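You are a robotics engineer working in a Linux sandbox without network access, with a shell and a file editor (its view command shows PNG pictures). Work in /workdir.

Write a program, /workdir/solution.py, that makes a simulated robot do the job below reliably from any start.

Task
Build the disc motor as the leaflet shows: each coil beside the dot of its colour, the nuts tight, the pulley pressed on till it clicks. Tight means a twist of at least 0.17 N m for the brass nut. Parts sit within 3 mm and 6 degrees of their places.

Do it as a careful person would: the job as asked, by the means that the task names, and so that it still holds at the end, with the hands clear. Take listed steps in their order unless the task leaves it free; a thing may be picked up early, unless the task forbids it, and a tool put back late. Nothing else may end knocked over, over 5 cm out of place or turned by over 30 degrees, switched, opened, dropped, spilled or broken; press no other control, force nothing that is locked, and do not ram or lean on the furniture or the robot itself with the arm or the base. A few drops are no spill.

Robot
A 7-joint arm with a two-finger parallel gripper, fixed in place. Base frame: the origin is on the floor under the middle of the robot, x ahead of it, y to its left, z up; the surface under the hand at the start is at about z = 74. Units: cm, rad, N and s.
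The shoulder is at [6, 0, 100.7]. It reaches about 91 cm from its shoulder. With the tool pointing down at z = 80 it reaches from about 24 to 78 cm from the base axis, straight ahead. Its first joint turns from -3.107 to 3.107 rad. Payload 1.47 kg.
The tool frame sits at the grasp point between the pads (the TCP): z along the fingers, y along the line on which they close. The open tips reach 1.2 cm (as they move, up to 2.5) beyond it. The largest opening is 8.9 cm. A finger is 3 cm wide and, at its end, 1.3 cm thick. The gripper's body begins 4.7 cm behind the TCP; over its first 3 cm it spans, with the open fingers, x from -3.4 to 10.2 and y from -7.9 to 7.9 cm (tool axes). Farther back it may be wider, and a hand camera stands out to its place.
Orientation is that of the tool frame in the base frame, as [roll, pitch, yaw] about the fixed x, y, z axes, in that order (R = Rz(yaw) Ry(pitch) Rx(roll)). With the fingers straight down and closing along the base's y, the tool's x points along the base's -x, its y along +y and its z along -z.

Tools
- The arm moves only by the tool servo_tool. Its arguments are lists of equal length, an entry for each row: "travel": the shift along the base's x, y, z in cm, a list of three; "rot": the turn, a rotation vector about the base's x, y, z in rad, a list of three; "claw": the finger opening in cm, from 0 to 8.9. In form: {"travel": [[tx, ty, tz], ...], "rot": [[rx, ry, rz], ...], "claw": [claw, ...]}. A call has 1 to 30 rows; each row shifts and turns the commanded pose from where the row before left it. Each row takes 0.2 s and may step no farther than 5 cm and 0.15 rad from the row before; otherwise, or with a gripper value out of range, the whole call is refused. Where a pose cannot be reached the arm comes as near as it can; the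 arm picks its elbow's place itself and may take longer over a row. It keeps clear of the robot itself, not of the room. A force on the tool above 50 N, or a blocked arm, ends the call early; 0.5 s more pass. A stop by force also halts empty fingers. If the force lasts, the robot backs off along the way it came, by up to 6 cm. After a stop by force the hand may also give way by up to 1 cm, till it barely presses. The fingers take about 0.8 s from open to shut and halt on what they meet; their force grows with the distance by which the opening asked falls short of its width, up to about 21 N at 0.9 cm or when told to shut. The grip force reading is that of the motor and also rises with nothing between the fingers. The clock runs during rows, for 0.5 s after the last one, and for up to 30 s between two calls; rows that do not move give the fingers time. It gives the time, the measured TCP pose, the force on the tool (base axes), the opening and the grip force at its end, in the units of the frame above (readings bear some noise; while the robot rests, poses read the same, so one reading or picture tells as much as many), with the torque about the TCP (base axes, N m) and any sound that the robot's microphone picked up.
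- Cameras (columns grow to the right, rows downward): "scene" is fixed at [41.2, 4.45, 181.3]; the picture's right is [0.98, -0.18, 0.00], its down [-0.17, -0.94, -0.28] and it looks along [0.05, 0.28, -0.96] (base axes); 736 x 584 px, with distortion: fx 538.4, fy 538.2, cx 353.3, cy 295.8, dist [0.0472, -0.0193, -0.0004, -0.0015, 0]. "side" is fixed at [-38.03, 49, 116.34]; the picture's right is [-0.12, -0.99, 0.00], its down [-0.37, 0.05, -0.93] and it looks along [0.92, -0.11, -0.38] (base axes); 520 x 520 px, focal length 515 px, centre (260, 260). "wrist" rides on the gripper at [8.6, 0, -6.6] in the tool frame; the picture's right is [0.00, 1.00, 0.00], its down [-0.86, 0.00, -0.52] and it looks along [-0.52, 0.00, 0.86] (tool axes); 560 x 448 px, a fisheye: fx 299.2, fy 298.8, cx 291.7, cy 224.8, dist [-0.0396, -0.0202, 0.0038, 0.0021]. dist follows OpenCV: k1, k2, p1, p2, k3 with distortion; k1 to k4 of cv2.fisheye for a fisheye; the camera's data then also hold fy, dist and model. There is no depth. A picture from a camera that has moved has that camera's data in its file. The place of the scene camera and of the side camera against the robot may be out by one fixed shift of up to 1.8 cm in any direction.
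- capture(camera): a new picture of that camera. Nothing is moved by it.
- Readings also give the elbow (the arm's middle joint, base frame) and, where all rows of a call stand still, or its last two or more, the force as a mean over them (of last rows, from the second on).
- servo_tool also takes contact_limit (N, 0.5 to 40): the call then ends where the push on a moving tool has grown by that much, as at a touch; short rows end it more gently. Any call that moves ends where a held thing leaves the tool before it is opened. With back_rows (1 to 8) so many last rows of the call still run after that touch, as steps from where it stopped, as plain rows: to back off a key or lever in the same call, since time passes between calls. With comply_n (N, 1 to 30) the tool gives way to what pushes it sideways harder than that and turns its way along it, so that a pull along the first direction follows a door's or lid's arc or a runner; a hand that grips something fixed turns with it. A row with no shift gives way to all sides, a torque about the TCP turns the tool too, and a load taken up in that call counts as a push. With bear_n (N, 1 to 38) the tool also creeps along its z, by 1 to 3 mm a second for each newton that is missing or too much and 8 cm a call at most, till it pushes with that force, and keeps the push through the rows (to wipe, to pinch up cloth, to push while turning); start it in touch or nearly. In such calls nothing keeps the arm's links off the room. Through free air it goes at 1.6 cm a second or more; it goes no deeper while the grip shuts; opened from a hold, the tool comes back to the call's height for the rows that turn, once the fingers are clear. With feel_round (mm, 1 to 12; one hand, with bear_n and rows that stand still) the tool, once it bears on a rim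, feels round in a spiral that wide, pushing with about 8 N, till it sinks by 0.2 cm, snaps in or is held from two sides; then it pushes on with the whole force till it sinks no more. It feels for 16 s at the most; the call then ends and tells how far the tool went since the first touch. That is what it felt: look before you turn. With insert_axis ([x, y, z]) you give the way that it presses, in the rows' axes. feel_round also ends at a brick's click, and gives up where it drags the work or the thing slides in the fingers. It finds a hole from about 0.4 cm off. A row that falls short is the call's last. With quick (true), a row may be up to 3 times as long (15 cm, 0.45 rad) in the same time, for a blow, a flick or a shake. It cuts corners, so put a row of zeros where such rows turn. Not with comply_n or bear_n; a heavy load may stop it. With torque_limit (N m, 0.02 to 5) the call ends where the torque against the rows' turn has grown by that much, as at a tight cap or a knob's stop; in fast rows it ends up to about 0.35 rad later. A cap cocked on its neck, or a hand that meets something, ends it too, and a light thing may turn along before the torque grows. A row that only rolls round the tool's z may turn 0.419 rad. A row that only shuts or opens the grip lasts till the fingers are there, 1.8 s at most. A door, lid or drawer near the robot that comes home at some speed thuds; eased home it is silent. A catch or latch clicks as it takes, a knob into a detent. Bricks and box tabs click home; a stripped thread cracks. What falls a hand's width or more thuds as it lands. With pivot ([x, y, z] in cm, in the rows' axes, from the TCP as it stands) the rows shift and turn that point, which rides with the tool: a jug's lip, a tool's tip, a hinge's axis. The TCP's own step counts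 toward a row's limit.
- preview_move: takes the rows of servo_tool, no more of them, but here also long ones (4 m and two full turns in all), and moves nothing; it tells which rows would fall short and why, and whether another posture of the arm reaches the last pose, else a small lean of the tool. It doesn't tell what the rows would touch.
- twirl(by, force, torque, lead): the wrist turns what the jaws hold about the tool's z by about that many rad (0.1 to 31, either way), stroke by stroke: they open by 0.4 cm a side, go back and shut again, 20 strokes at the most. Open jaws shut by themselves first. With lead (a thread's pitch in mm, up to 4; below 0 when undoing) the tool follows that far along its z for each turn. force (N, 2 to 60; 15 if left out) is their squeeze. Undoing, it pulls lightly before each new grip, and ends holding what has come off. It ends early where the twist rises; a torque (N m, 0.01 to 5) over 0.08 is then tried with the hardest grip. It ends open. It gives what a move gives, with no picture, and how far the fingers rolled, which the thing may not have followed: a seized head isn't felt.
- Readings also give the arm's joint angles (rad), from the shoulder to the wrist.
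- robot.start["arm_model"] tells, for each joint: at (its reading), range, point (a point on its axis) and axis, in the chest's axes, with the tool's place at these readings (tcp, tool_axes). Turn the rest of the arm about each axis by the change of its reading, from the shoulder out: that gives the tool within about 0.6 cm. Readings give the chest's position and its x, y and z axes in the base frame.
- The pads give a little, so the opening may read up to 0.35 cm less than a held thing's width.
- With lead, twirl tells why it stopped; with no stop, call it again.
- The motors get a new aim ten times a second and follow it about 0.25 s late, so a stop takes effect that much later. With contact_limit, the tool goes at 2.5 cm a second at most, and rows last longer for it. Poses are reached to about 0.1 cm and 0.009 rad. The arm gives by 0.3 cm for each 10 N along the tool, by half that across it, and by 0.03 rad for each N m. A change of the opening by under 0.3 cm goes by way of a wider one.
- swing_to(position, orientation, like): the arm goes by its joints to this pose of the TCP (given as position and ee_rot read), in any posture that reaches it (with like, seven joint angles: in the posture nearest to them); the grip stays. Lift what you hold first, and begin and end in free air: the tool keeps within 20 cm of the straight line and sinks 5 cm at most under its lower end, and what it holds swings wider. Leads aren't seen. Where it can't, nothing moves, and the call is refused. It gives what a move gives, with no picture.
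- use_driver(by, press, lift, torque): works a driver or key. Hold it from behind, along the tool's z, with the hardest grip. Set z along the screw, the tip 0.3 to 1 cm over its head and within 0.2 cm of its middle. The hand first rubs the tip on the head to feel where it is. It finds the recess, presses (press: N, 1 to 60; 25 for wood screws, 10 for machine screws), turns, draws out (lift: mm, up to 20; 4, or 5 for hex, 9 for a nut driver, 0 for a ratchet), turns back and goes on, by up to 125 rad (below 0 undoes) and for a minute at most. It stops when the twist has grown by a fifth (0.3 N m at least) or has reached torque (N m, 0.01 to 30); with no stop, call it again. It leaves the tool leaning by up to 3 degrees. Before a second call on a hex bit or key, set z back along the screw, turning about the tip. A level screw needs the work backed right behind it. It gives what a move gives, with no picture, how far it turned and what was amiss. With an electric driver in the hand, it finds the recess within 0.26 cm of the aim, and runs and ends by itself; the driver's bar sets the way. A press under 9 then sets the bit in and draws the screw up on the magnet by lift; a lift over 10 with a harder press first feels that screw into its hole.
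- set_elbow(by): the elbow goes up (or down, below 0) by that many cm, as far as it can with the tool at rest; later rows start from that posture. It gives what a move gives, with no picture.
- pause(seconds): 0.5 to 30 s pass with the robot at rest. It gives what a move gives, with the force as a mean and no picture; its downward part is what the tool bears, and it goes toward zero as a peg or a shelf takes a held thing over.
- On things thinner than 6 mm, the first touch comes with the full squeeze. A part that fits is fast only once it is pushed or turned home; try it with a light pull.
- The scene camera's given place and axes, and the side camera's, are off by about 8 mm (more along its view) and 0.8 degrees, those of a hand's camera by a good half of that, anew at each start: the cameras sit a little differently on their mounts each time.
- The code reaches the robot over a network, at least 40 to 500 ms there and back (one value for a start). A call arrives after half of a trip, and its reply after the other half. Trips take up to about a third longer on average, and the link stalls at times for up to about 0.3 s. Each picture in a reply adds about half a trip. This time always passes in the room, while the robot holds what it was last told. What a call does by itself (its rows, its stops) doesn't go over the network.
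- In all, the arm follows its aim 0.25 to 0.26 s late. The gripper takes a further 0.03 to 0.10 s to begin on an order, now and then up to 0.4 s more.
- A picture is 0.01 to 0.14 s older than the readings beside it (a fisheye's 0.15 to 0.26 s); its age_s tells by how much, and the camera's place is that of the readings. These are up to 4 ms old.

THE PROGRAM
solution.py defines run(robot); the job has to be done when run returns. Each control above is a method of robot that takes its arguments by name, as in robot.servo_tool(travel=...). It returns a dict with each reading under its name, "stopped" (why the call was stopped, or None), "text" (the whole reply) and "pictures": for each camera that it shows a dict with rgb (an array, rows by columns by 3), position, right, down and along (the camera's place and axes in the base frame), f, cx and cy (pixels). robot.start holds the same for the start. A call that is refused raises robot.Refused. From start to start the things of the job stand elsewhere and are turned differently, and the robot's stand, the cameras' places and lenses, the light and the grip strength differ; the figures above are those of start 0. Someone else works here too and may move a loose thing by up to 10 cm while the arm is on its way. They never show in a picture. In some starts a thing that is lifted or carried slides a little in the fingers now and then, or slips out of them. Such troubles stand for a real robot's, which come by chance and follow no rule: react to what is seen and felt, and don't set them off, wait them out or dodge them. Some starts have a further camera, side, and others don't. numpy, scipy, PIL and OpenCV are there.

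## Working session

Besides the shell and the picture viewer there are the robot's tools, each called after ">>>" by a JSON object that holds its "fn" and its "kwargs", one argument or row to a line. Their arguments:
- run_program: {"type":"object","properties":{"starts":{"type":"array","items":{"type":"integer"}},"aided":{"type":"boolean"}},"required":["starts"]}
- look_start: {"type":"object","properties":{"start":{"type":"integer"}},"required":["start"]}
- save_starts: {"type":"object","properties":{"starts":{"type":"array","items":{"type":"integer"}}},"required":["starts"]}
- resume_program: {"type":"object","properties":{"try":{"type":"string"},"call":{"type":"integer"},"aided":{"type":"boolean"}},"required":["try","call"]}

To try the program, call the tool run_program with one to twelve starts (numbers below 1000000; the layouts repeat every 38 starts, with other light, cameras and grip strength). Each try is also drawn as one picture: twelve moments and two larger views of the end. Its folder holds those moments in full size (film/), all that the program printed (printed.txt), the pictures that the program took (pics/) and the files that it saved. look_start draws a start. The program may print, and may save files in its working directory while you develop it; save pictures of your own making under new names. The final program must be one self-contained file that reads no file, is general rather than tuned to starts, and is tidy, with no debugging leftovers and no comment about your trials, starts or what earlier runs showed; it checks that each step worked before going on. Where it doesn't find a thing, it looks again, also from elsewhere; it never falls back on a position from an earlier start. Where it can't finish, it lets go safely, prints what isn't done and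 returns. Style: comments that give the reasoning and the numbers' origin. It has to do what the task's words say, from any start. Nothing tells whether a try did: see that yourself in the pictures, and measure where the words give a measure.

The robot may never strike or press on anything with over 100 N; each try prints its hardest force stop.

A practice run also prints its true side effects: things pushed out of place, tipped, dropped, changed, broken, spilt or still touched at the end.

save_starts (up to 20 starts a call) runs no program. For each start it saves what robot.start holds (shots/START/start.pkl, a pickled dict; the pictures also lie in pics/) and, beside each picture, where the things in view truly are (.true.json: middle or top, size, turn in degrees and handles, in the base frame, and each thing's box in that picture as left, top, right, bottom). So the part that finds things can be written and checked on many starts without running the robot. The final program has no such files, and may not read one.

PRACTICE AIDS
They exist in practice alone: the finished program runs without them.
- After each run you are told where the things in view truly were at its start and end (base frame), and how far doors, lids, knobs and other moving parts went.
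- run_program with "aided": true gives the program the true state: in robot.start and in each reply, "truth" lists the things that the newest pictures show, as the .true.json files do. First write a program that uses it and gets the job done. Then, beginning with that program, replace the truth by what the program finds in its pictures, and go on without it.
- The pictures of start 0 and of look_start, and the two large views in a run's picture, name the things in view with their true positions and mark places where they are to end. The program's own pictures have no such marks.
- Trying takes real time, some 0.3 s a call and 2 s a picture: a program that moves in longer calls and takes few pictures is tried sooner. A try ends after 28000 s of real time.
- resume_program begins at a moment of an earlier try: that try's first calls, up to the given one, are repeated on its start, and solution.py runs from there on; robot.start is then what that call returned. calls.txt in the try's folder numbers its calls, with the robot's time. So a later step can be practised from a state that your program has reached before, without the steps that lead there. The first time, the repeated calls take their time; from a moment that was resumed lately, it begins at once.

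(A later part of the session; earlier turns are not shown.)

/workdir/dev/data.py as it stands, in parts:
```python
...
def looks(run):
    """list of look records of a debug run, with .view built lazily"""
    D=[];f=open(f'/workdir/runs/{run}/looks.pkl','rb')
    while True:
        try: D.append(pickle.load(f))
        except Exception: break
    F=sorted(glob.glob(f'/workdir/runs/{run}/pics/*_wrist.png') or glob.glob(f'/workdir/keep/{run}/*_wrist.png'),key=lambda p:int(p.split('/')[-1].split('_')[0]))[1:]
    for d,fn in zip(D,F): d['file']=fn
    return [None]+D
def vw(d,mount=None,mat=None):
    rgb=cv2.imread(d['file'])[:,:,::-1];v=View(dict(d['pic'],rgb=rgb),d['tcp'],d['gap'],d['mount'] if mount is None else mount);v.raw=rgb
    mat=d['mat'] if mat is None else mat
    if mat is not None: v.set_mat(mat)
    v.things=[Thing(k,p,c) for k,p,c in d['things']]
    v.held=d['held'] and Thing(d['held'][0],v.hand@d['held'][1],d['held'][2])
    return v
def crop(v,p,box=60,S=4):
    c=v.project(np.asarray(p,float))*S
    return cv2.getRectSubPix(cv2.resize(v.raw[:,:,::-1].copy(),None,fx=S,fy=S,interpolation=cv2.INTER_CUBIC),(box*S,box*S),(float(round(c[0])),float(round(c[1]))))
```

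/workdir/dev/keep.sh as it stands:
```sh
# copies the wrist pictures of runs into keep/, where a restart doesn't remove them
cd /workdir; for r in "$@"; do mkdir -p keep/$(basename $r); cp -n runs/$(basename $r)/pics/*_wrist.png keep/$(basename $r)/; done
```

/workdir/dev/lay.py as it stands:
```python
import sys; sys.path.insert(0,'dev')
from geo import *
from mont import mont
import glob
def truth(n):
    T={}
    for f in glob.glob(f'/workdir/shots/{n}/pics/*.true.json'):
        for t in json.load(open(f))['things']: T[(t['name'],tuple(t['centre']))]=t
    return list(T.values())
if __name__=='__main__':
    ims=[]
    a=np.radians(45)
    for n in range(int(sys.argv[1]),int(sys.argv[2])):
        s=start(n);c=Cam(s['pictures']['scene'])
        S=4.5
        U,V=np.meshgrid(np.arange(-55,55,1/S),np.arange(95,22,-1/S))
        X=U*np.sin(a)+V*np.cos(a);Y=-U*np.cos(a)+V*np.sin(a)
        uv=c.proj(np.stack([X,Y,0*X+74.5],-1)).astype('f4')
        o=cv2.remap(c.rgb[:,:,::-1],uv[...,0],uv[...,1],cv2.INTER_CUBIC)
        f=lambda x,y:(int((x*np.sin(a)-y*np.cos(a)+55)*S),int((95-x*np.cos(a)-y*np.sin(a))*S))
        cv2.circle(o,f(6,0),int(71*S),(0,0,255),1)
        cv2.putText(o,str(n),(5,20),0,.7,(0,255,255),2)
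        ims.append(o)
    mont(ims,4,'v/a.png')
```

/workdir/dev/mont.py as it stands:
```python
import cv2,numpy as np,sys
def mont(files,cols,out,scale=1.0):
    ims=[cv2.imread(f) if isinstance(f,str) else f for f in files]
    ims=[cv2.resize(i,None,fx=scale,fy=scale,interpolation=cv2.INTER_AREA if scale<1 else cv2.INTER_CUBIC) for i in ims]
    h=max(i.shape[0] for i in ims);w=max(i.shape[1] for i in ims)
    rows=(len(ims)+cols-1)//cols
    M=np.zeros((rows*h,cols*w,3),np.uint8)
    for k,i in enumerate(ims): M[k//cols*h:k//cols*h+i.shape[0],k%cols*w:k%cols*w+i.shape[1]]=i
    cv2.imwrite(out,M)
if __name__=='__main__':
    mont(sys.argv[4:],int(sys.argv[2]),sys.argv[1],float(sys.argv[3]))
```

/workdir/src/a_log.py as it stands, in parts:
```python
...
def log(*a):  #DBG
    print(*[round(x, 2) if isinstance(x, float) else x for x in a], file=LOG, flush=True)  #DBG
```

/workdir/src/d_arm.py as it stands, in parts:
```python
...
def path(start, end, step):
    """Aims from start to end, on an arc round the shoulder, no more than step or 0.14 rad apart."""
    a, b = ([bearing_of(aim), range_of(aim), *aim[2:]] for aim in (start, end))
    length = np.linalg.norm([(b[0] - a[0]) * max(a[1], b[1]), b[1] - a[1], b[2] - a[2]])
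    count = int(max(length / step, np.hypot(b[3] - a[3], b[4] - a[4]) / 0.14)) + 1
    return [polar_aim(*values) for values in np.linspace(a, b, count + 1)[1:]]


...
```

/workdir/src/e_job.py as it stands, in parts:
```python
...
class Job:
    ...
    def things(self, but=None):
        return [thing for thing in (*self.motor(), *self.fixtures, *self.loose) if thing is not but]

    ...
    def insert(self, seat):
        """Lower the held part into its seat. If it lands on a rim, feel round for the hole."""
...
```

>>> {"fn": "run_program", "kwargs": {
  "starts": [191,196,202,205,208,212,220,224]
}}

```text
start 191: the program ran to its end; ended at 1218 s after 601 calls; force stops 0; side effects: none; picture: runs/026_start191/film.png
truly, at the start (base frame, cm): stator plate middle [35.4, 23.6, 78.5], turned 122.0 degrees; red pole coil middle [21.9, 33.9, 75.2], turned -73.0 degrees; yellow pole coil middle [14.2, 43.5, 75.2], turned -40.0 degrees; blue pole coil middle [18.9, 48.2, 75.2], turned -18.0 degrees; red pole coil middle [29.2, 40.4, 75.2], turned 87.0 degrees; yellow pole coil middle [26.1, 52.6, 75.2], turned 99.0 degrees; blue pole coil middle [11.1, 57.3, 75.2], turned -173.0 degrees; ball bearing middle [33.1, 54.5, 74.6], turned 67.0 degrees; ball bearing middle [44.4, 43.5, 74.6], turned 34.0 degrees; motor shaft middle [39.8, 52.2, 78.2], turned -45.0 degrees; rotor disc middle [49.1, 9.8, 75.0], turned -46.0 degrees; spacer sleeve middle [21.1, 60.2, 76.6], turned -123.0 degrees; spacer sleeve middle [19.6, 54.8, 76.6], turned 123.0 degrees; spacer sleeve middle [34.6, 49.1, 76.6], turned 5.0 degrees; bearing plate middle [71.1, 12.1, 74.6], turned -131.0 degrees; brass nut middle [57.7, 2.6, 75.0], turned -120.0 degrees
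truly, at the end (base frame, cm): stator plate middle [35.4, 23.5, 78.5], turned 122.0 degrees; red pole coil middle [33.2, 27.3, 77.0], turned -49.0 degrees; yellow pole coil middle [31.1, 23.4, 77.0], turned -84.0 degrees; blue pole coil middle [33.4, 19.7, 77.0], turned -117.0 degrees; red pole coil middle [37.7, 19.8, 77.0], turned -1.0 degrees; yellow pole coil middle [39.9, 23.6, 77.0], turned 141.0 degrees; blue pole coil middle [37.6, 27.4, 77.0], turned -104.0 degrees; ball bearing middle [35.5, 23.6, 82.0], turned 55.0 degrees; ball bearing middle [35.5, 23.5, 76.4], turned 24.0 degrees; motor shaft middle [35.5, 23.5, 80.0], turned -63.0 degrees; rotor disc middle [35.5, 23.5, 79.6], turned -19.0 degrees; spacer sleeve middle [35.2, 31.6, 78.4], turned -108.0 degrees; spacer sleeve middle [42.5, 19.8, 78.4], turned 14.0 degrees; spacer sleeve middle [28.6, 19.3, 78.4], turned -21.0 degrees; bearing plate middle [37.3, 22.6, 81.6], turned -118.0 degrees; brass nut middle [42.5, 19.7, 82.7], turned 38.0 degrees
coil: the coil slipped out of the fingers
The motor is built.

start 196: the program ran to its end; ended at 2232 s after 1146 calls; force stops 0; side effects: none; picture: runs/026_start196/film.png
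truly, at the start (base frame, cm): stator plate middle [51.2, 28.0, 78.5], turned -47.0 degrees; red pole coil middle [36.5, 38.0, 75.2], turned -39.0 degrees; yellow pole coil middle [31.5, 39.9, 75.2], turned -45.0 degrees; blue pole coil middle [25.2, 44.7, 75.2], turned -29.0 degrees; red pole coil middle [43.2, 39.5, 75.2], turned -154.0 degrees; yellow pole coil middle [35.7, 46.8, 75.2], turned -28.0 degrees; blue pole coil middle [32.6, 53.1, 75.2], turned -134.0 degrees; ball bearing middle [40.2, 53.9, 74.6], turned -64.0 degrees; ball bearing middle [43.1, 58.8, 74.6], turned 86.0 degrees; motor shaft middle [53.9, 52.2, 78.2], turned -45.0 degrees; rotor disc middle [67.8, 19.1, 75.0], turned 48.0 degrees; spacer sleeve middle [58.8, 54.8, 76.6], turned 139.0 degrees; spacer sleeve middle [60.1, 45.0, 76.6], turned -147.0 degrees; spacer sleeve middle [59.9, 39.9, 76.6], turned -113.0 degrees; bearing plate middle [89.7, 16.0, 74.6], turned -136.0 degrees; brass nut middle [61.4, 4.2, 75.0], turned -79.0 degrees
truly, at the end (base frame, cm): stator plate middle [51.2, 28.0, 78.5], turned -47.0 degrees; red pole coil middle [48.3, 31.2, 77.0], turned -106.0 degrees; yellow pole coil middle [55.5, 29.0, 77.0], turned 2.0 degrees; blue pole coil middle [52.6, 32.3, 77.0], turned -113.0 degrees; red pole coil middle [54.2, 24.8, 77.0], turned -3.0 degrees; yellow pole coil middle [47.0, 27.1, 77.0], turned 17.0 degrees; blue pole coil middle [49.9, 23.8, 77.0], turned 149.0 degrees; ball bearing middle [51.2, 28.0, 76.4], turned -90.0 degrees; ball bearing middle [51.3, 28.0, 82.0], turned 76.0 degrees; motor shaft middle [51.2, 28.0, 80.0], turned -60.0 degrees; rotor disc middle [51.2, 28.0, 79.6], turned 63.0 degrees; spacer sleeve middle [53.0, 20.3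, 78.4], turned 31.0 degrees; spacer sleeve middle [43.6, 30.5, 78.4], turned -27.0 degrees; spacer sleeve middle [57.1, 33.5, 78.4], turned -116.0 degrees; bearing plate middle [51.7, 26.1, 81.6], turned -167.0 degrees; brass nut middle [57.1, 33.5, 82.7], turned 84.0 degrees
coil: the coil slipped out of the fingers
bearing plate: the held thing left the tool; the commanded pose is now the measured o
upper bearing: the bearing slipped out of the fingers
nut: the nut slipped out of the fingers
nut: the nut slipped out of the fingers
The motor is built.

start 202: the program ran to its end; ended at 1573 s after 774 calls; force stops 0; side effects: none; picture: runs/026_start202/film.png
truly, at the start (base frame, cm): stator plate middle [47.3, 30.8, 78.5], turned -48.0 degrees; red pole coil middle [29.2, 32.1, 75.2], turned -27.0 degrees; yellow pole coil middle [22.9, 34.7, 75.2], turned 108.0 degrees; blue pole coil middle [10.2, 56.0, 75.2], turned 18.0 degrees; red pole coil middle [34.7, 38.0, 75.2], turned 69.0 degrees; yellow pole coil middle [27.8, 43.0, 75.2], turned 85.0 degrees; blue pole coil middle [27.6, 62.5, 75.2], turned 138.0 degrees; ball bearing middle [34.8, 49.0, 74.6], turned 114.0 degrees; ball bearing middle [32.4, 27.5, 74.6], turned 43.0 degrees; motor shaft middle [43.3, 48.6, 78.2], turned -45.0 degrees; rotor disc middle [53.5, 11.2, 75.0], turned -44.0 degrees; spacer sleeve middle [12.7, 42.7, 76.6], turned 142.0 degrees; spacer sleeve middle [17.3, 51.7, 76.6], turned -2.0 degrees; spacer sleeve middle [48.9, 67.7, 76.6], turned 140.0 degrees; bearing plate middle [80.3, 17.3, 74.6], turned 134.0 degrees; brass nut middle [66.3, 3.0, 75.0], turned -126.0 degrees
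truly, at the end (base frame, cm): stator plate middle [47.4, 30.7, 78.5], turned -48.0 degrees; red pole coil middle [44.5, 34.0, 77.0], turned -108.0 degrees; yellow pole coil middle [43.1, 29.9, 77.0], turned 143.0 degrees; blue pole coil middle [46.0, 26.5, 77.0], turned -86.0 degrees; red pole coil middle [50.3, 27.5, 77.0], turned 65.0 degrees; yellow pole coil middle [51.7, 31.6, 77.0], turned 61.0 degrees; blue pole coil middle [48.8, 34.9, 77.0], turned 175.0 degrees; ball bearing middle [47.3, 30.7, 82.0], turned 101.0 degrees; ball bearing middle [47.4, 30.8, 76.4], turned 34.0 degrees; motor shaft middle [47.3, 30.7, 80.0], turned -61.0 degrees; rotor disc middle [47.3, 30.7, 79.6], turned -20.0 degrees; spacer sleeve middle [39.8, 33.3, 78.4], turned 45.0 degrees; spacer sleeve middle [53.4, 36.1, 78.4], turned -42.0 degrees; spacer sleeve middle [49.0, 22.9, 78.4], turned 167.0 degrees; bearing plate middle [47.8, 28.8, 81.6], turned -168.0 degrees; brass nut middle [39.8, 33.3, 82.7], turned 49.0 degrees
upper bearing: the bearing slipped out of the fingers
pulley: the pulley slipped out of the fingers
The motor is built.

start 205: the program ran to its end; ended at 978 s after 560 calls; force stops 0; side effects: none; picture: runs/026_start205/film.png
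truly, at the start (base frame, cm): stator plate middle [60.7, 20.5, 78.5], turned 49.0 degrees; red pole coil middle [42.1, 13.5, 75.2], turned -151.0 degrees; yellow pole coil middle [42.5, 31.7, 75.2], turned -138.0 degrees; blue pole coil middle [20.8, 32.1, 75.2], turned -87.0 degrees; red pole coil middle [46.2, 24.7, 75.2], turned -39.0 degrees; yellow pole coil middle [28.9, 27.5, 75.2], turned -70.0 degrees; blue pole coil middle [37.4, 36.1, 75.2], turned 82.0 degrees; ball bearing middle [41.2, 20.8, 74.6], turned 41.0 degrees; ball bearing middle [50.6, 50.0, 74.6], turned 57.0 degrees; motor shaft middle [53.9, 38.0, 78.2], turned -45.0 degrees; rotor disc middle [66.3, -2.3, 75.0], turned -31.0 degrees; spacer sleeve middle [52.9, 32.2, 76.6], turned -154.0 degrees; spacer sleeve middle [48.5, 38.9, 76.6], turned 104.0 degrees; spacer sleeve middle [48.2, 33.0, 76.6], turned -60.0 degrees; bearing plate middle [79.1, 7.5, 74.6], turned -43.0 degrees; brass nut middle [79.7, -13.8, 75.0], turned 80.0 degrees
truly, at the end (base frame, cm): stator plate middle [60.6, 20.5, 78.5], turned 49.0 degrees; red pole coil middle [57.8, 17.3, 77.0], turned -92.0 degrees; yellow pole coil middle [59.3, 24.8, 77.0], turned 138.0 degrees; blue pole coil middle [65.0, 19.7, 77.0], turned -73.0 degrees; red pole coil middle [63.6, 23.9, 77.0], turned -57.0 degrees; yellow pole coil middle [62.1, 16.4, 77.0], turned -104.0 degrees; blue pole coil middle [56.4, 21.4, 77.0], turned 116.0 degrees; ball bearing middle [60.7, 20.6, 76.4], turned 34.0 degrees; ball bearing middle [60.7, 20.6, 82.0], turned 33.0 degrees; motor shaft middle [60.7, 20.6, 80.0], turned -63.0 degrees; rotor disc middle [60.7, 20.5, 79.6], turned -8.0 degrees; spacer sleeve middle [54.7, 25.8, 78.4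], turned -177.0 degrees; spacer sleeve middle [68.2, 23.1, 78.4], turned 83.0 degrees; spacer sleeve middle [59.1, 12.7, 78.4], turned -16.0 degrees; bearing plate middle [62.6, 21.2, 81.6], turned -72.0 degrees; brass nut middle [68.2, 23.1, 82.7], turned -115.0 degrees
The motor is built.

start 208: the program ran to its end; ended at 1384 s after 742 calls; force stops 0; side effects: none; picture: runs/026_start208/film.png
truly, at the start (base frame, cm): stator plate middle [59.3, 38.7, 78.5], turned 38.0 degrees; red pole coil middle [41.7, 28.5, 75.2], turned -1.0 degrees; yellow pole coil middle [33.1, 46.6, 75.2], turned -152.0 degrees; blue pole coil middle [24.9, 43.3, 75.2], turned 105.0 degrees; red pole coil middle [45.8, 49.2, 75.2], turned -37.0 degrees; yellow pole coil middle [43.8, 54.8, 75.2], turned 136.0 degrees; blue pole coil middle [17.1, 53.8, 75.2], turned -108.0 degrees; ball bearing middle [31.0, 54.0, 74.6], turned -138.0 degrees; ball bearing middle [50.6, 26.2, 74.6], turned -77.0 degrees; motor shaft middle [50.4, 55.7, 78.2], turned -45.0 degrees; rotor disc middle [62.7, 14.9, 75.0], turned -52.0 degrees; spacer sleeve middle [18.8, 48.6, 76.6], turned -121.0 degrees; spacer sleeve middle [39.8, 58.8, 76.6], turned 25.0 degrees; spacer sleeve middle [56.6, 55.2, 76.6], turned -28.0 degrees; bearing plate middle [81.1, 26.9, 74.6], turned 144.0 degrees; brass nut middle [70.2, 5.3, 75.0], turned 82.0 degrees
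truly, at the end (base frame, cm): stator plate middle [53.6, 38.9, 78.5], turned 47.0 degrees; red pole coil middle [50.6, 35.7, 77.0], turned 27.0 degrees; yellow pole coil middle [54.9, 34.7, 77.0], turned 166.0 degrees; blue pole coil middle [49.3, 39.9, 77.0], turned 108.0 degrees; red pole coil middle [56.6, 42.1, 77.0], turned 58.0 degrees; yellow pole coil middle [52.4, 43.1, 77.0], turned 81.0 degrees; blue pole coil middle [57.9, 37.9, 77.0], turned -116.0 degrees; ball bearing middle [53.6, 38.9, 82.0], turned -174.0 degrees; ball bearing middle [53.7, 38.9, 76.4], turned -68.0 degrees; motor shaft middle [53.6, 38.9, 80.0], turned -57.0 degrees; rotor disc middle [53.6, 38.9, 79.6], turned -35.0 degrees; spacer sleeve middle [61.2, 41.2, 78.4], turned -176.0 degrees; spacer sleeve middle [51.8, 31.1, 78.4], turned 51.0 degrees; spacer sleeve middle [47.8, 44.3, 78.4], turned 49.0 degrees; bearing plate middle [53.2, 36.9, 81.6], turned 167.0 degrees; brass nut middle [47.8, 44.4, 82.7], turned -102.0 degrees
coil: the coil slipped out of the fingers
nut: the nut slipped out of the fingers
The motor is built.

start 212: the program ran to its end; ended at 1070 s after 504 calls; force stops 0; side effects: none; picture: runs/026_start212/film.png
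truly, at the start (base frame, cm): stator plate middle [36.8, 27.5, 78.5], turned -31.0 degrees; red pole coil middle [20.4, 38.6, 75.2], turned -45.0 degrees; yellow pole coil middle [13.3, 41.1, 75.2], turned -133.0 degrees; blue pole coil middle [2.6, 50.5, 75.2], turned 18.0 degrees; red pole coil middle [32.9, 47.3, 75.2], turned -21.0 degrees; yellow pole coil middle [21.7, 44.5, 75.2], turned -52.0 degrees; blue pole coil middle [13.8, 49.3, 75.2], turned 13.0 degrees; ball bearing middle [49.6, 47.8, 74.6], turned 152.0 degrees; ball bearing middle [44.1, 42.6, 74.6], turned 45.0 degrees; motor shaft middle [39.7, 52.2, 78.2], turned -45.0 degrees; rotor disc middle [50.8, 12.9, 75.0], turned -41.0 degrees; spacer sleeve middle [20.6, 63.9, 76.6], turned 142.0 degrees; spacer sleeve middle [31.2, 73.1, 76.6], turned 137.0 degrees; spacer sleeve middle [59.3, 40.6, 76.6], turned -12.0 degrees; bearing plate middle [65.5, 24.5, 74.6], turned -44.0 degrees; brass nut middle [57.3, 3.9, 75.0], turned 127.0 degrees
truly, at the end (base frame, cm): stator plate middle [36.8, 27.5, 78.5], turned -30.0 degrees; red pole coil middle [40.7, 25.3, 77.0], turned 8.0 degrees; yellow pole coil middle [33.1, 25.4, 77.0], turned -93.0 degrees; blue pole coil middle [36.8, 23.1, 77.0], turned -73.0 degrees; red pole coil middle [33.1, 29.7, 77.0], turned -85.0 degrees; yellow pole coil middle [40.7, 29.7, 77.0], turned -65.0 degrees; blue pole coil middle [36.9, 31.9, 77.0], turned -65.0 degrees; ball bearing middle [36.9, 27.5, 82.0], turned 147.0 degrees; ball bearing middle [36.9, 27.5, 76.4], turned 38.0 degrees; motor shaft middle [36.9, 27.5, 80.0], turned -60.0 degrees; rotor disc middle [36.8, 27.5, 79.6], turned -15.0 degrees; spacer sleeve middle [28.9, 27.6, 78.4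], turned 65.0 degrees; spacer sleeve middle [40.8, 20.6, 78.4], turned 20.0 degrees; spacer sleeve middle [40.9, 34.4, 78.4], turned 4.0 degrees; bearing plate middle [37.9, 29.3, 81.6], turned -31.0 degrees; brass nut middle [40.9, 34.4, 82.7], turned -57.0 degrees
The motor is built.

start 220: the program ran to its end; ended at 1008 s after 551 calls; force stops 0; side effects: none; picture: runs/026_start220/film.png
truly, at the start (base frame, cm): stator plate middle [46.7, 30.0, 78.5], turned -44.0 degrees; red pole coil middle [29.1, 29.7, 75.2], turned -47.0 degrees; yellow pole coil middle [23.8, 35.2, 75.2], turned -9.0 degrees; blue pole coil middle [26.4, 53.7, 75.2], turned -73.0 degrees; red pole coil middle [35.4, 48.6, 75.2], turned 124.0 degrees; yellow pole coil middle [24.8, 42.8, 75.2], turned -18.0 degrees; blue pole coil middle [15.8, 49.2, 75.2], turned 144.0 degrees; ball bearing middle [40.7, 68.5, 74.6], turned -100.0 degrees; ball bearing middle [46.6, 65.4, 74.6], turned 178.0 degrees; motor shaft middle [46.8, 52.2, 78.2], turned -45.0 degrees; rotor disc middle [52.9, 11.7, 75.0], turned -46.0 degrees; spacer sleeve middle [61.9, 33.2, 76.6], turned -39.0 degrees; spacer sleeve middle [24.6, 65.5, 76.6], turned 116.0 degrees; spacer sleeve middle [17.3, 43.5, 76.6], turned 109.0 degrees; bearing plate middle [77.8, 20.0, 74.6], turned -48.0 degrees; brass nut middle [65.9, -1.2, 75.0], turned 95.0 degrees
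truly, at the end (base frame, cm): stator plate middle [46.7, 30.0, 78.5], turned -44.0 degrees; red pole coil middle [49.9, 26.9, 77.0], turned -172.0 degrees; yellow pole coil middle [51.0, 31.2, 77.0], turned -30.0 degrees; blue pole coil middle [47.9, 34.2, 77.0], turned -154.0 degrees; red pole coil middle [43.6, 33.0, 77.0], turned 56.0 degrees; yellow pole coil middle [42.6, 28.8, 77.0], turned 39.0 degrees; blue pole coil middle [45.7, 25.7, 77.0], turned 56.0 degrees; ball bearing middle [46.8, 30.0, 82.0], turned -129.0 degrees; ball bearing middle [46.8, 30.0, 76.4], turned 157.0 degrees; motor shaft middle [46.8, 30.0, 80.0], turned -61.0 degrees; rotor disc middle [46.8, 30.0, 79.6], turned -24.0 degrees; spacer sleeve middle [52.4, 35.7, 78.4], turned -24.0 degrees; spacer sleeve middle [48.9, 22.3, 78.4], turned -25.0 degrees; spacer sleeve middle [39.0, 31.9, 78.4], turned 26.0 degrees; bearing plate middle [48.2, 31.5, 81.6], turned -44.0 degrees; brass nut middle [39.0, 31.9, 82.7], turned -88.0 degrees
The motor is built.

start 224: the program ran to its end; ended at 1420 s after 791 calls; force stops 0; side effects: none; picture: runs/026_start224/film.png
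truly, at the start (base frame, cm): stator plate middle [64.2, 37.0, 78.5], turned -41.0 degrees; red pole coil middle [40.2, 36.7, 75.2], turned -25.0 degrees; yellow pole coil middle [32.8, 42.3, 75.2], turned -80.0 degrees; blue pole coil middle [26.9, 47.1, 75.2], turned -49.0 degrees; red pole coil middle [45.0, 41.5, 75.2], turned -173.0 degrees; yellow pole coil middle [43.0, 53.6, 75.2], turned 176.0 degrees; blue pole coil middle [28.7, 65.4, 75.2], turned 41.0 degrees; ball bearing middle [24.9, 61.4, 74.6], turned 103.0 degrees; ball bearing middle [53.3, 67.3, 74.6], turned -129.0 degrees; motor shaft middle [53.9, 52.2, 78.2], turned -45.0 degrees; rotor disc middle [58.4, 15.0, 75.0], turned -19.0 degrees; spacer sleeve middle [31.8, 59.8, 76.6], turned -133.0 degrees; spacer sleeve middle [46.3, 21.0, 76.6], turned 152.0 degrees; spacer sleeve middle [39.5, 45.7, 76.6], turned -172.0 degrees; bearing plate middle [87.4, 15.8, 74.6], turned 0.0 degrees; brass nut middle [70.7, 4.0, 75.0], turned 62.0 degrees
truly, at the end (base frame, cm): stator plate middle [56.1, 34.0, 78.5], turned -37.0 degrees; red pole coil middle [52.6, 36.6, 77.0], turned -59.0 degrees; yellow pole coil middle [52.1, 32.4, 77.0], turned 147.0 degrees; blue pole coil middle [56.7, 38.4, 77.0], turned -121.0 degrees; red pole coil middle [59.7, 31.4, 77.0], turned 171.0 degrees; yellow pole coil middle [60.2, 35.7, 77.0], turned 172.0 degrees; blue pole coil middle [55.6, 29.7, 77.0], turned -39.0 degrees; ball bearing middle [56.2, 34.0, 82.0], turned 66.0 degrees; ball bearing middle [56.2, 34.1, 76.4], turned -150.0 degrees; motor shaft middle [56.1, 34.0, 80.0], turned -58.0 degrees; rotor disc middle [56.1, 34.0, 79.6], turned -6.0 degrees; spacer sleeve middle [59.3, 26.7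, 78.4], turned -96.0 degrees; spacer sleeve middle [61.0, 40.4, 78.4], turned 170.0 degrees; spacer sleeve middle [48.2, 35.0, 78.4], turned 131.0 degrees; bearing plate middle [54.2, 34.2, 81.6], turned 83.0 degrees; brass nut middle [61.0, 40.4, 82.7], turned -84.0 degrees
coil: the coil slipped out of the fingers
nut: the nut slipped out of the fingers
The motor is built.
```

```bash
cd /workdir; bash dev/keep.sh runs/026_*; cat dev/fin.py; cd dev; python3 fin.py 026_start191 026_start196 026_start202 026_start205 026_start208 026_start212 026_start220 026_start224; cd ..; for s in 191 196 202 205 208 212 220 224; do echo == $s; grep "^twirl\|snap\|VERIFY nut\|VERIFY pulley\|EXC" runs/026_start$s/log.txt | sed 's/.*\(snap\).*/\1/' | cut -c1-70 | tr '\n' '|'; echo; done
```

```text
"""close views of the motor in a run's first 'in seat?' check after the test drop"""
from data import *
ims=[]
for run in sys.argv[1:]:
    D=looks(run);ls=[];go=False
    for l in open(f'/workdir/runs/{run}/log.txt'):
        if l.startswith('look '): ls.append(int(l.split()[1]))
        if l.startswith('in seat?'): got=ls[-4:]
    print(run,got)
    for n in got:
        v=vw(D[n]);ims.append(crop(v,v.things[0].position+[0,0,4],330,1))
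mont(ims,4,'/workdir/v/a.png')
== 191
twirl 0.24 None|twirl 0.21 the twist at the wrist rose to the torque asked for|VERIFY nut 0.54 [-0.05 -0.02  0.  ]|twirl 0.24 the twist at the wrist rose to the torque asked for|VERIFY nut 0.62 [-0. -0.  0.]|twirl 0.24 the twist at the wrist rose to the torque asked for|VERIFY nut 0.6 [-0.03  0.04  0.  ]|snap|VERIFY pulley 0.54 [0.08 0.02 0.  ]|
== 196
twirl 0.24 the twist at the wrist rose to the torque asked for|VERIFY nut 0.55 [-0.01  0.06  0.  ]|twirl 0.24 the twist at the wrist rose to the torque asked for|VERIFY nut 0.51 [-0.06  0.04  0.  ]|twirl 0.24 the twist at the wrist rose to the torque asked for|VERIFY nut 0.54 [-0.06 -0.03  0.  ]|snap|VERIFY pulley 0.59 [0.06 0.01 0.  ]|
== 202
twirl 0.24 the twist at the wrist rose to the torque asked for|VERIFY nut 0.54 [-0.04  0.01  0.  ]|twirl 0.24 the twist at the wrist rose to the torque asked for|VERIFY nut 0.52 [-0.03 -0.03  0.  ]|twirl 0.24 None|twirl 0.21 the twist at the wrist rose to the torque asked for|VERIFY nut 0.5 [-0.03 -0.02  0.  ]|snap|VERIFY pulley 0.57 [0.06 0.04 0.  ]|
== 205
twirl 0.24 the twist at the wrist rose to the torque asked for|VERIFY nut 0.54 [-0.04  0.02  0.  ]|twirl 0.24 None|twirl 0.21 the twist at the wrist rose to the torque asked for|VERIFY nut 0.58 [-0.15 -0.01  0.  ]|twirl 0.24 the twist at the wrist rose to the torque asked for|VERIFY nut 0.53 [-0.03 -0.02  0.  ]|snap|VERIFY pulley 0.56 [0.09 0.05 0.  ]|
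== 208
twirl 0.24 the twist at the wrist rose to the torque asked for|VERIFY nut 0.52 [-0.05  0.02  0.  ]|twirl 0.24 the twist at the wrist rose to the torque asked for|VERIFY nut 0.56 [-0.05 -0.01  0.  ]|twirl 0.24 None|twirl 0.21 the twist at the wrist rose to the torque asked for|VERIFY nut 0.56 [-0.03  0.01  0.  ]|snap|VERIFY pulley 0.58 [0.09 0.03 0.  ]|
== 212
twirl 0.24 the twist at the wrist rose to the torque asked for|VERIFY nut 0.52 [-0.04  0.05  0.  ]|twirl 0.24 the twist at the wrist rose to the torque asked for|VERIFY nut 0.54 [-0.06  0.03  0.  ]|twirl 0.24 the twist at the wrist rose to the torque asked for|VERIFY nut 0.5 [-0.02 -0.04  0.  ]|snap|VERIFY pulley 0.58 [0.04 0.08 0.  ]|
== 220
twirl 0.24 the twist at the wrist rose to the torque asked for|VERIFY nut 0.54 [ 0.03 -0.02  0.  ]|twirl 0.24 the twist at the wrist rose to the torque asked for|VERIFY nut 0.55 [-0.03  0.02  0.  ]|twirl 0.24 the twist at the wrist rose to the torque asked for|VERIFY nut 0.54 [-0.   -0.04  0.  ]|snap|VERIFY pulley 0.57 [0.14 0.08 0.  ]|
== 224
twirl 0.24 None|twirl 0.21 the twist at the wrist rose to the torque asked for|VERIFY nut 0.52 [0.02 0.03 0.  ]|twirl 0.24 the twist at the wrist rose to the torque asked for|VERIFY nut 0.55 [-0.03 -0.02  0.  ]|twirl 0.24 the twist at the wrist rose to the torque asked for|VERIFY nut 0.56 [-0.01 -0.03  0.  ]|snap|VERIFY pulley 0.57 [0.05 0.05 0.  ]|Traceback (most recent call last):
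  File "/workdir/dev/fin.py", line 9, in <module>
    print(run,got)
              ^^^
NameError: name 'got' is not defined. Did you mean: 'go'?
```

View /workdir/v/a.png

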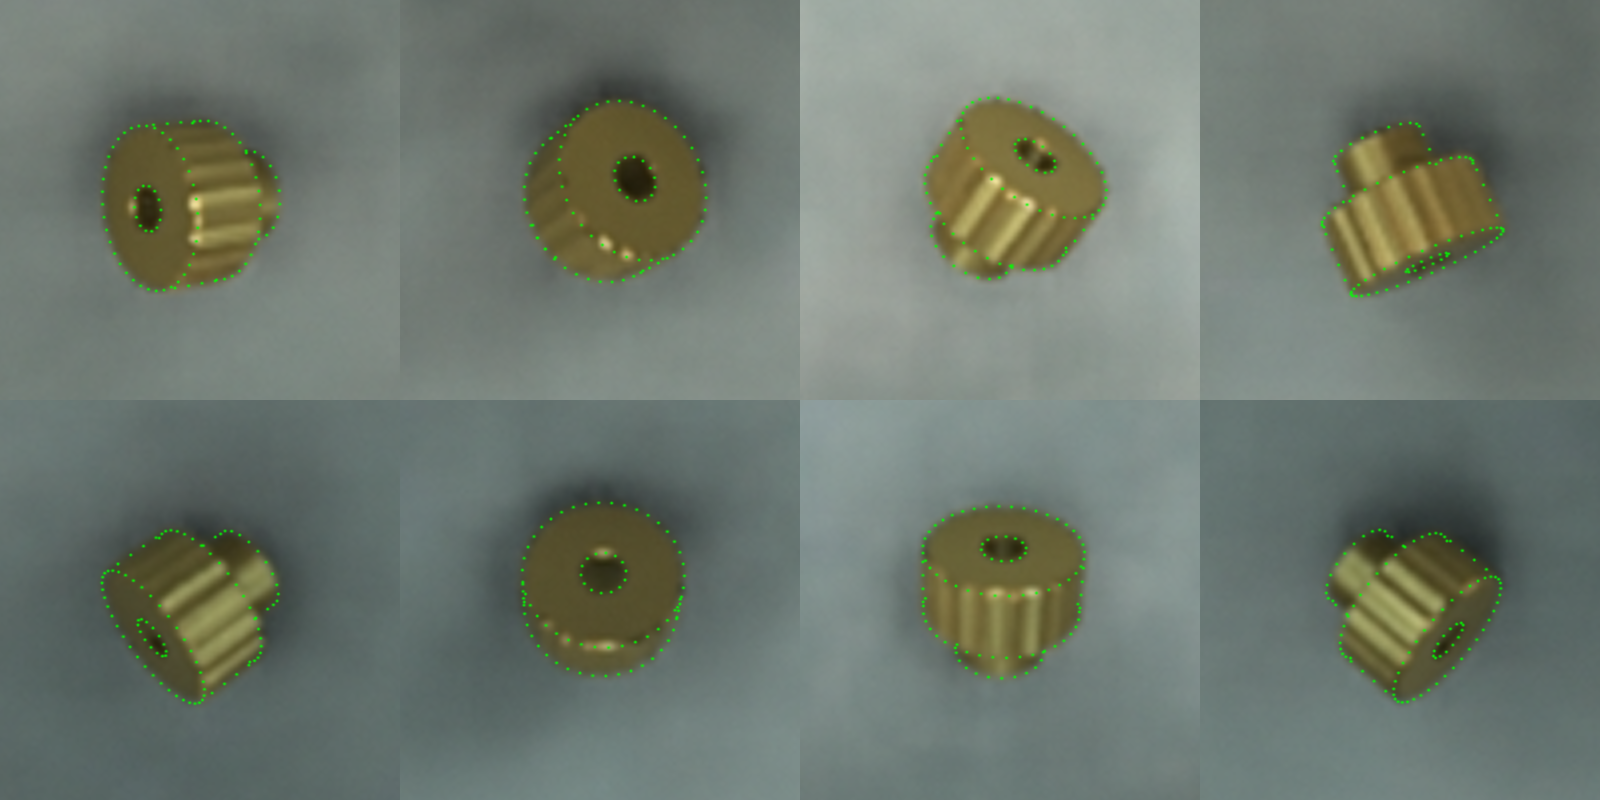

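View /workdir/runs/026_start224/film.png

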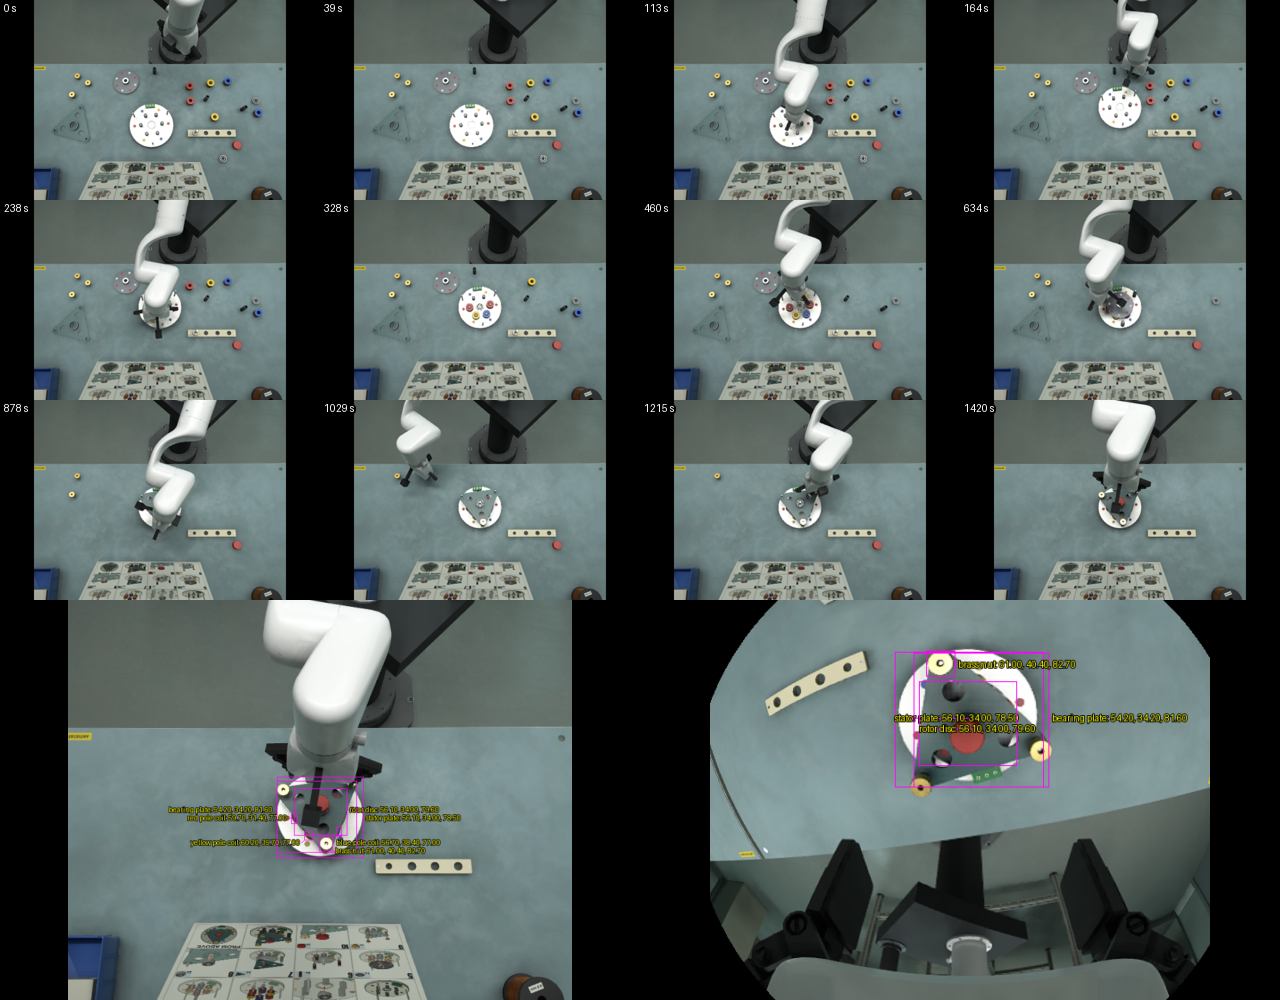

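```bash
cd /workdir; ls runs/026_start191 runs/026_start191/pics | head -30; cat > dev/end.py <<'E'
"""dev/end.py runs: for each run, the wrist view after the shaft or sixth coil went in, and the last two views"""
import sys,glob,cv2,numpy as np
sys.path.insert(0,'/workdir/dev')
from mont import mont
ims=[]
for run in sys.argv[1:]:
    F=sorted(glob.glob(f'{run}/pics/*_wrist.png'),key=lambda p:int(p.split('/')[-1].split('_')[0]))
    film=cv2.imread(f'{run}/film.png')
    a=cv2.resize(film[600:900,790:1130],(400,353));cv2.putText(a,run.split('start')[1],(5,30),0,1,(255,255,255),2)
    dbg=bool(glob.glob(f'{run}/log.txt'))
    b=cv2.resize(cv2.imread(F[-2 if dbg else -1])[30:400,80:500],(400,353))
    ims+=[a,b]
mont(ims,4,'/workdir/v/a.png')
E
python3 dev/end.py runs/026_*
cat > dev/coils.py <<'E'
from data import *
ims=[]
for run in sys.argv[1:]:
    D=looks(run);n=0
    for l in open(f'/workdir/runs/{run}/log.txt'):
        if l.startswith('look '): n=int(l.split()[1])
        if l.startswith('VERIFY shaft'): got=n
    v=vw(D[got]);ims.append(crop(v,v.things[0].position+[0,0,2],400,1))
mont(ims,4,'/workdir/v/b.png')
E
cd dev; python3 coils.py $(cd ../runs; ls -d 026_*)
```

```text
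runs/026_start191:
calls.txt
film
film.png
log.txt
looks.pkl
pics
printed.txt
solution.py

runs/026_start191/pics:
000_scene.json
000_scene.png
000_side.json
000_side.png
000_wrist.json
000_wrist.png
005_wrist.json
005_wrist.png
008_wrist.json
008_wrist.png
012_wrist.json
012_wrist.png
016_wrist.json
016_wrist.png
019_wrist.json
019_wrist.png
023_wrist.json
023_wrist.png
027_wrist.json
```

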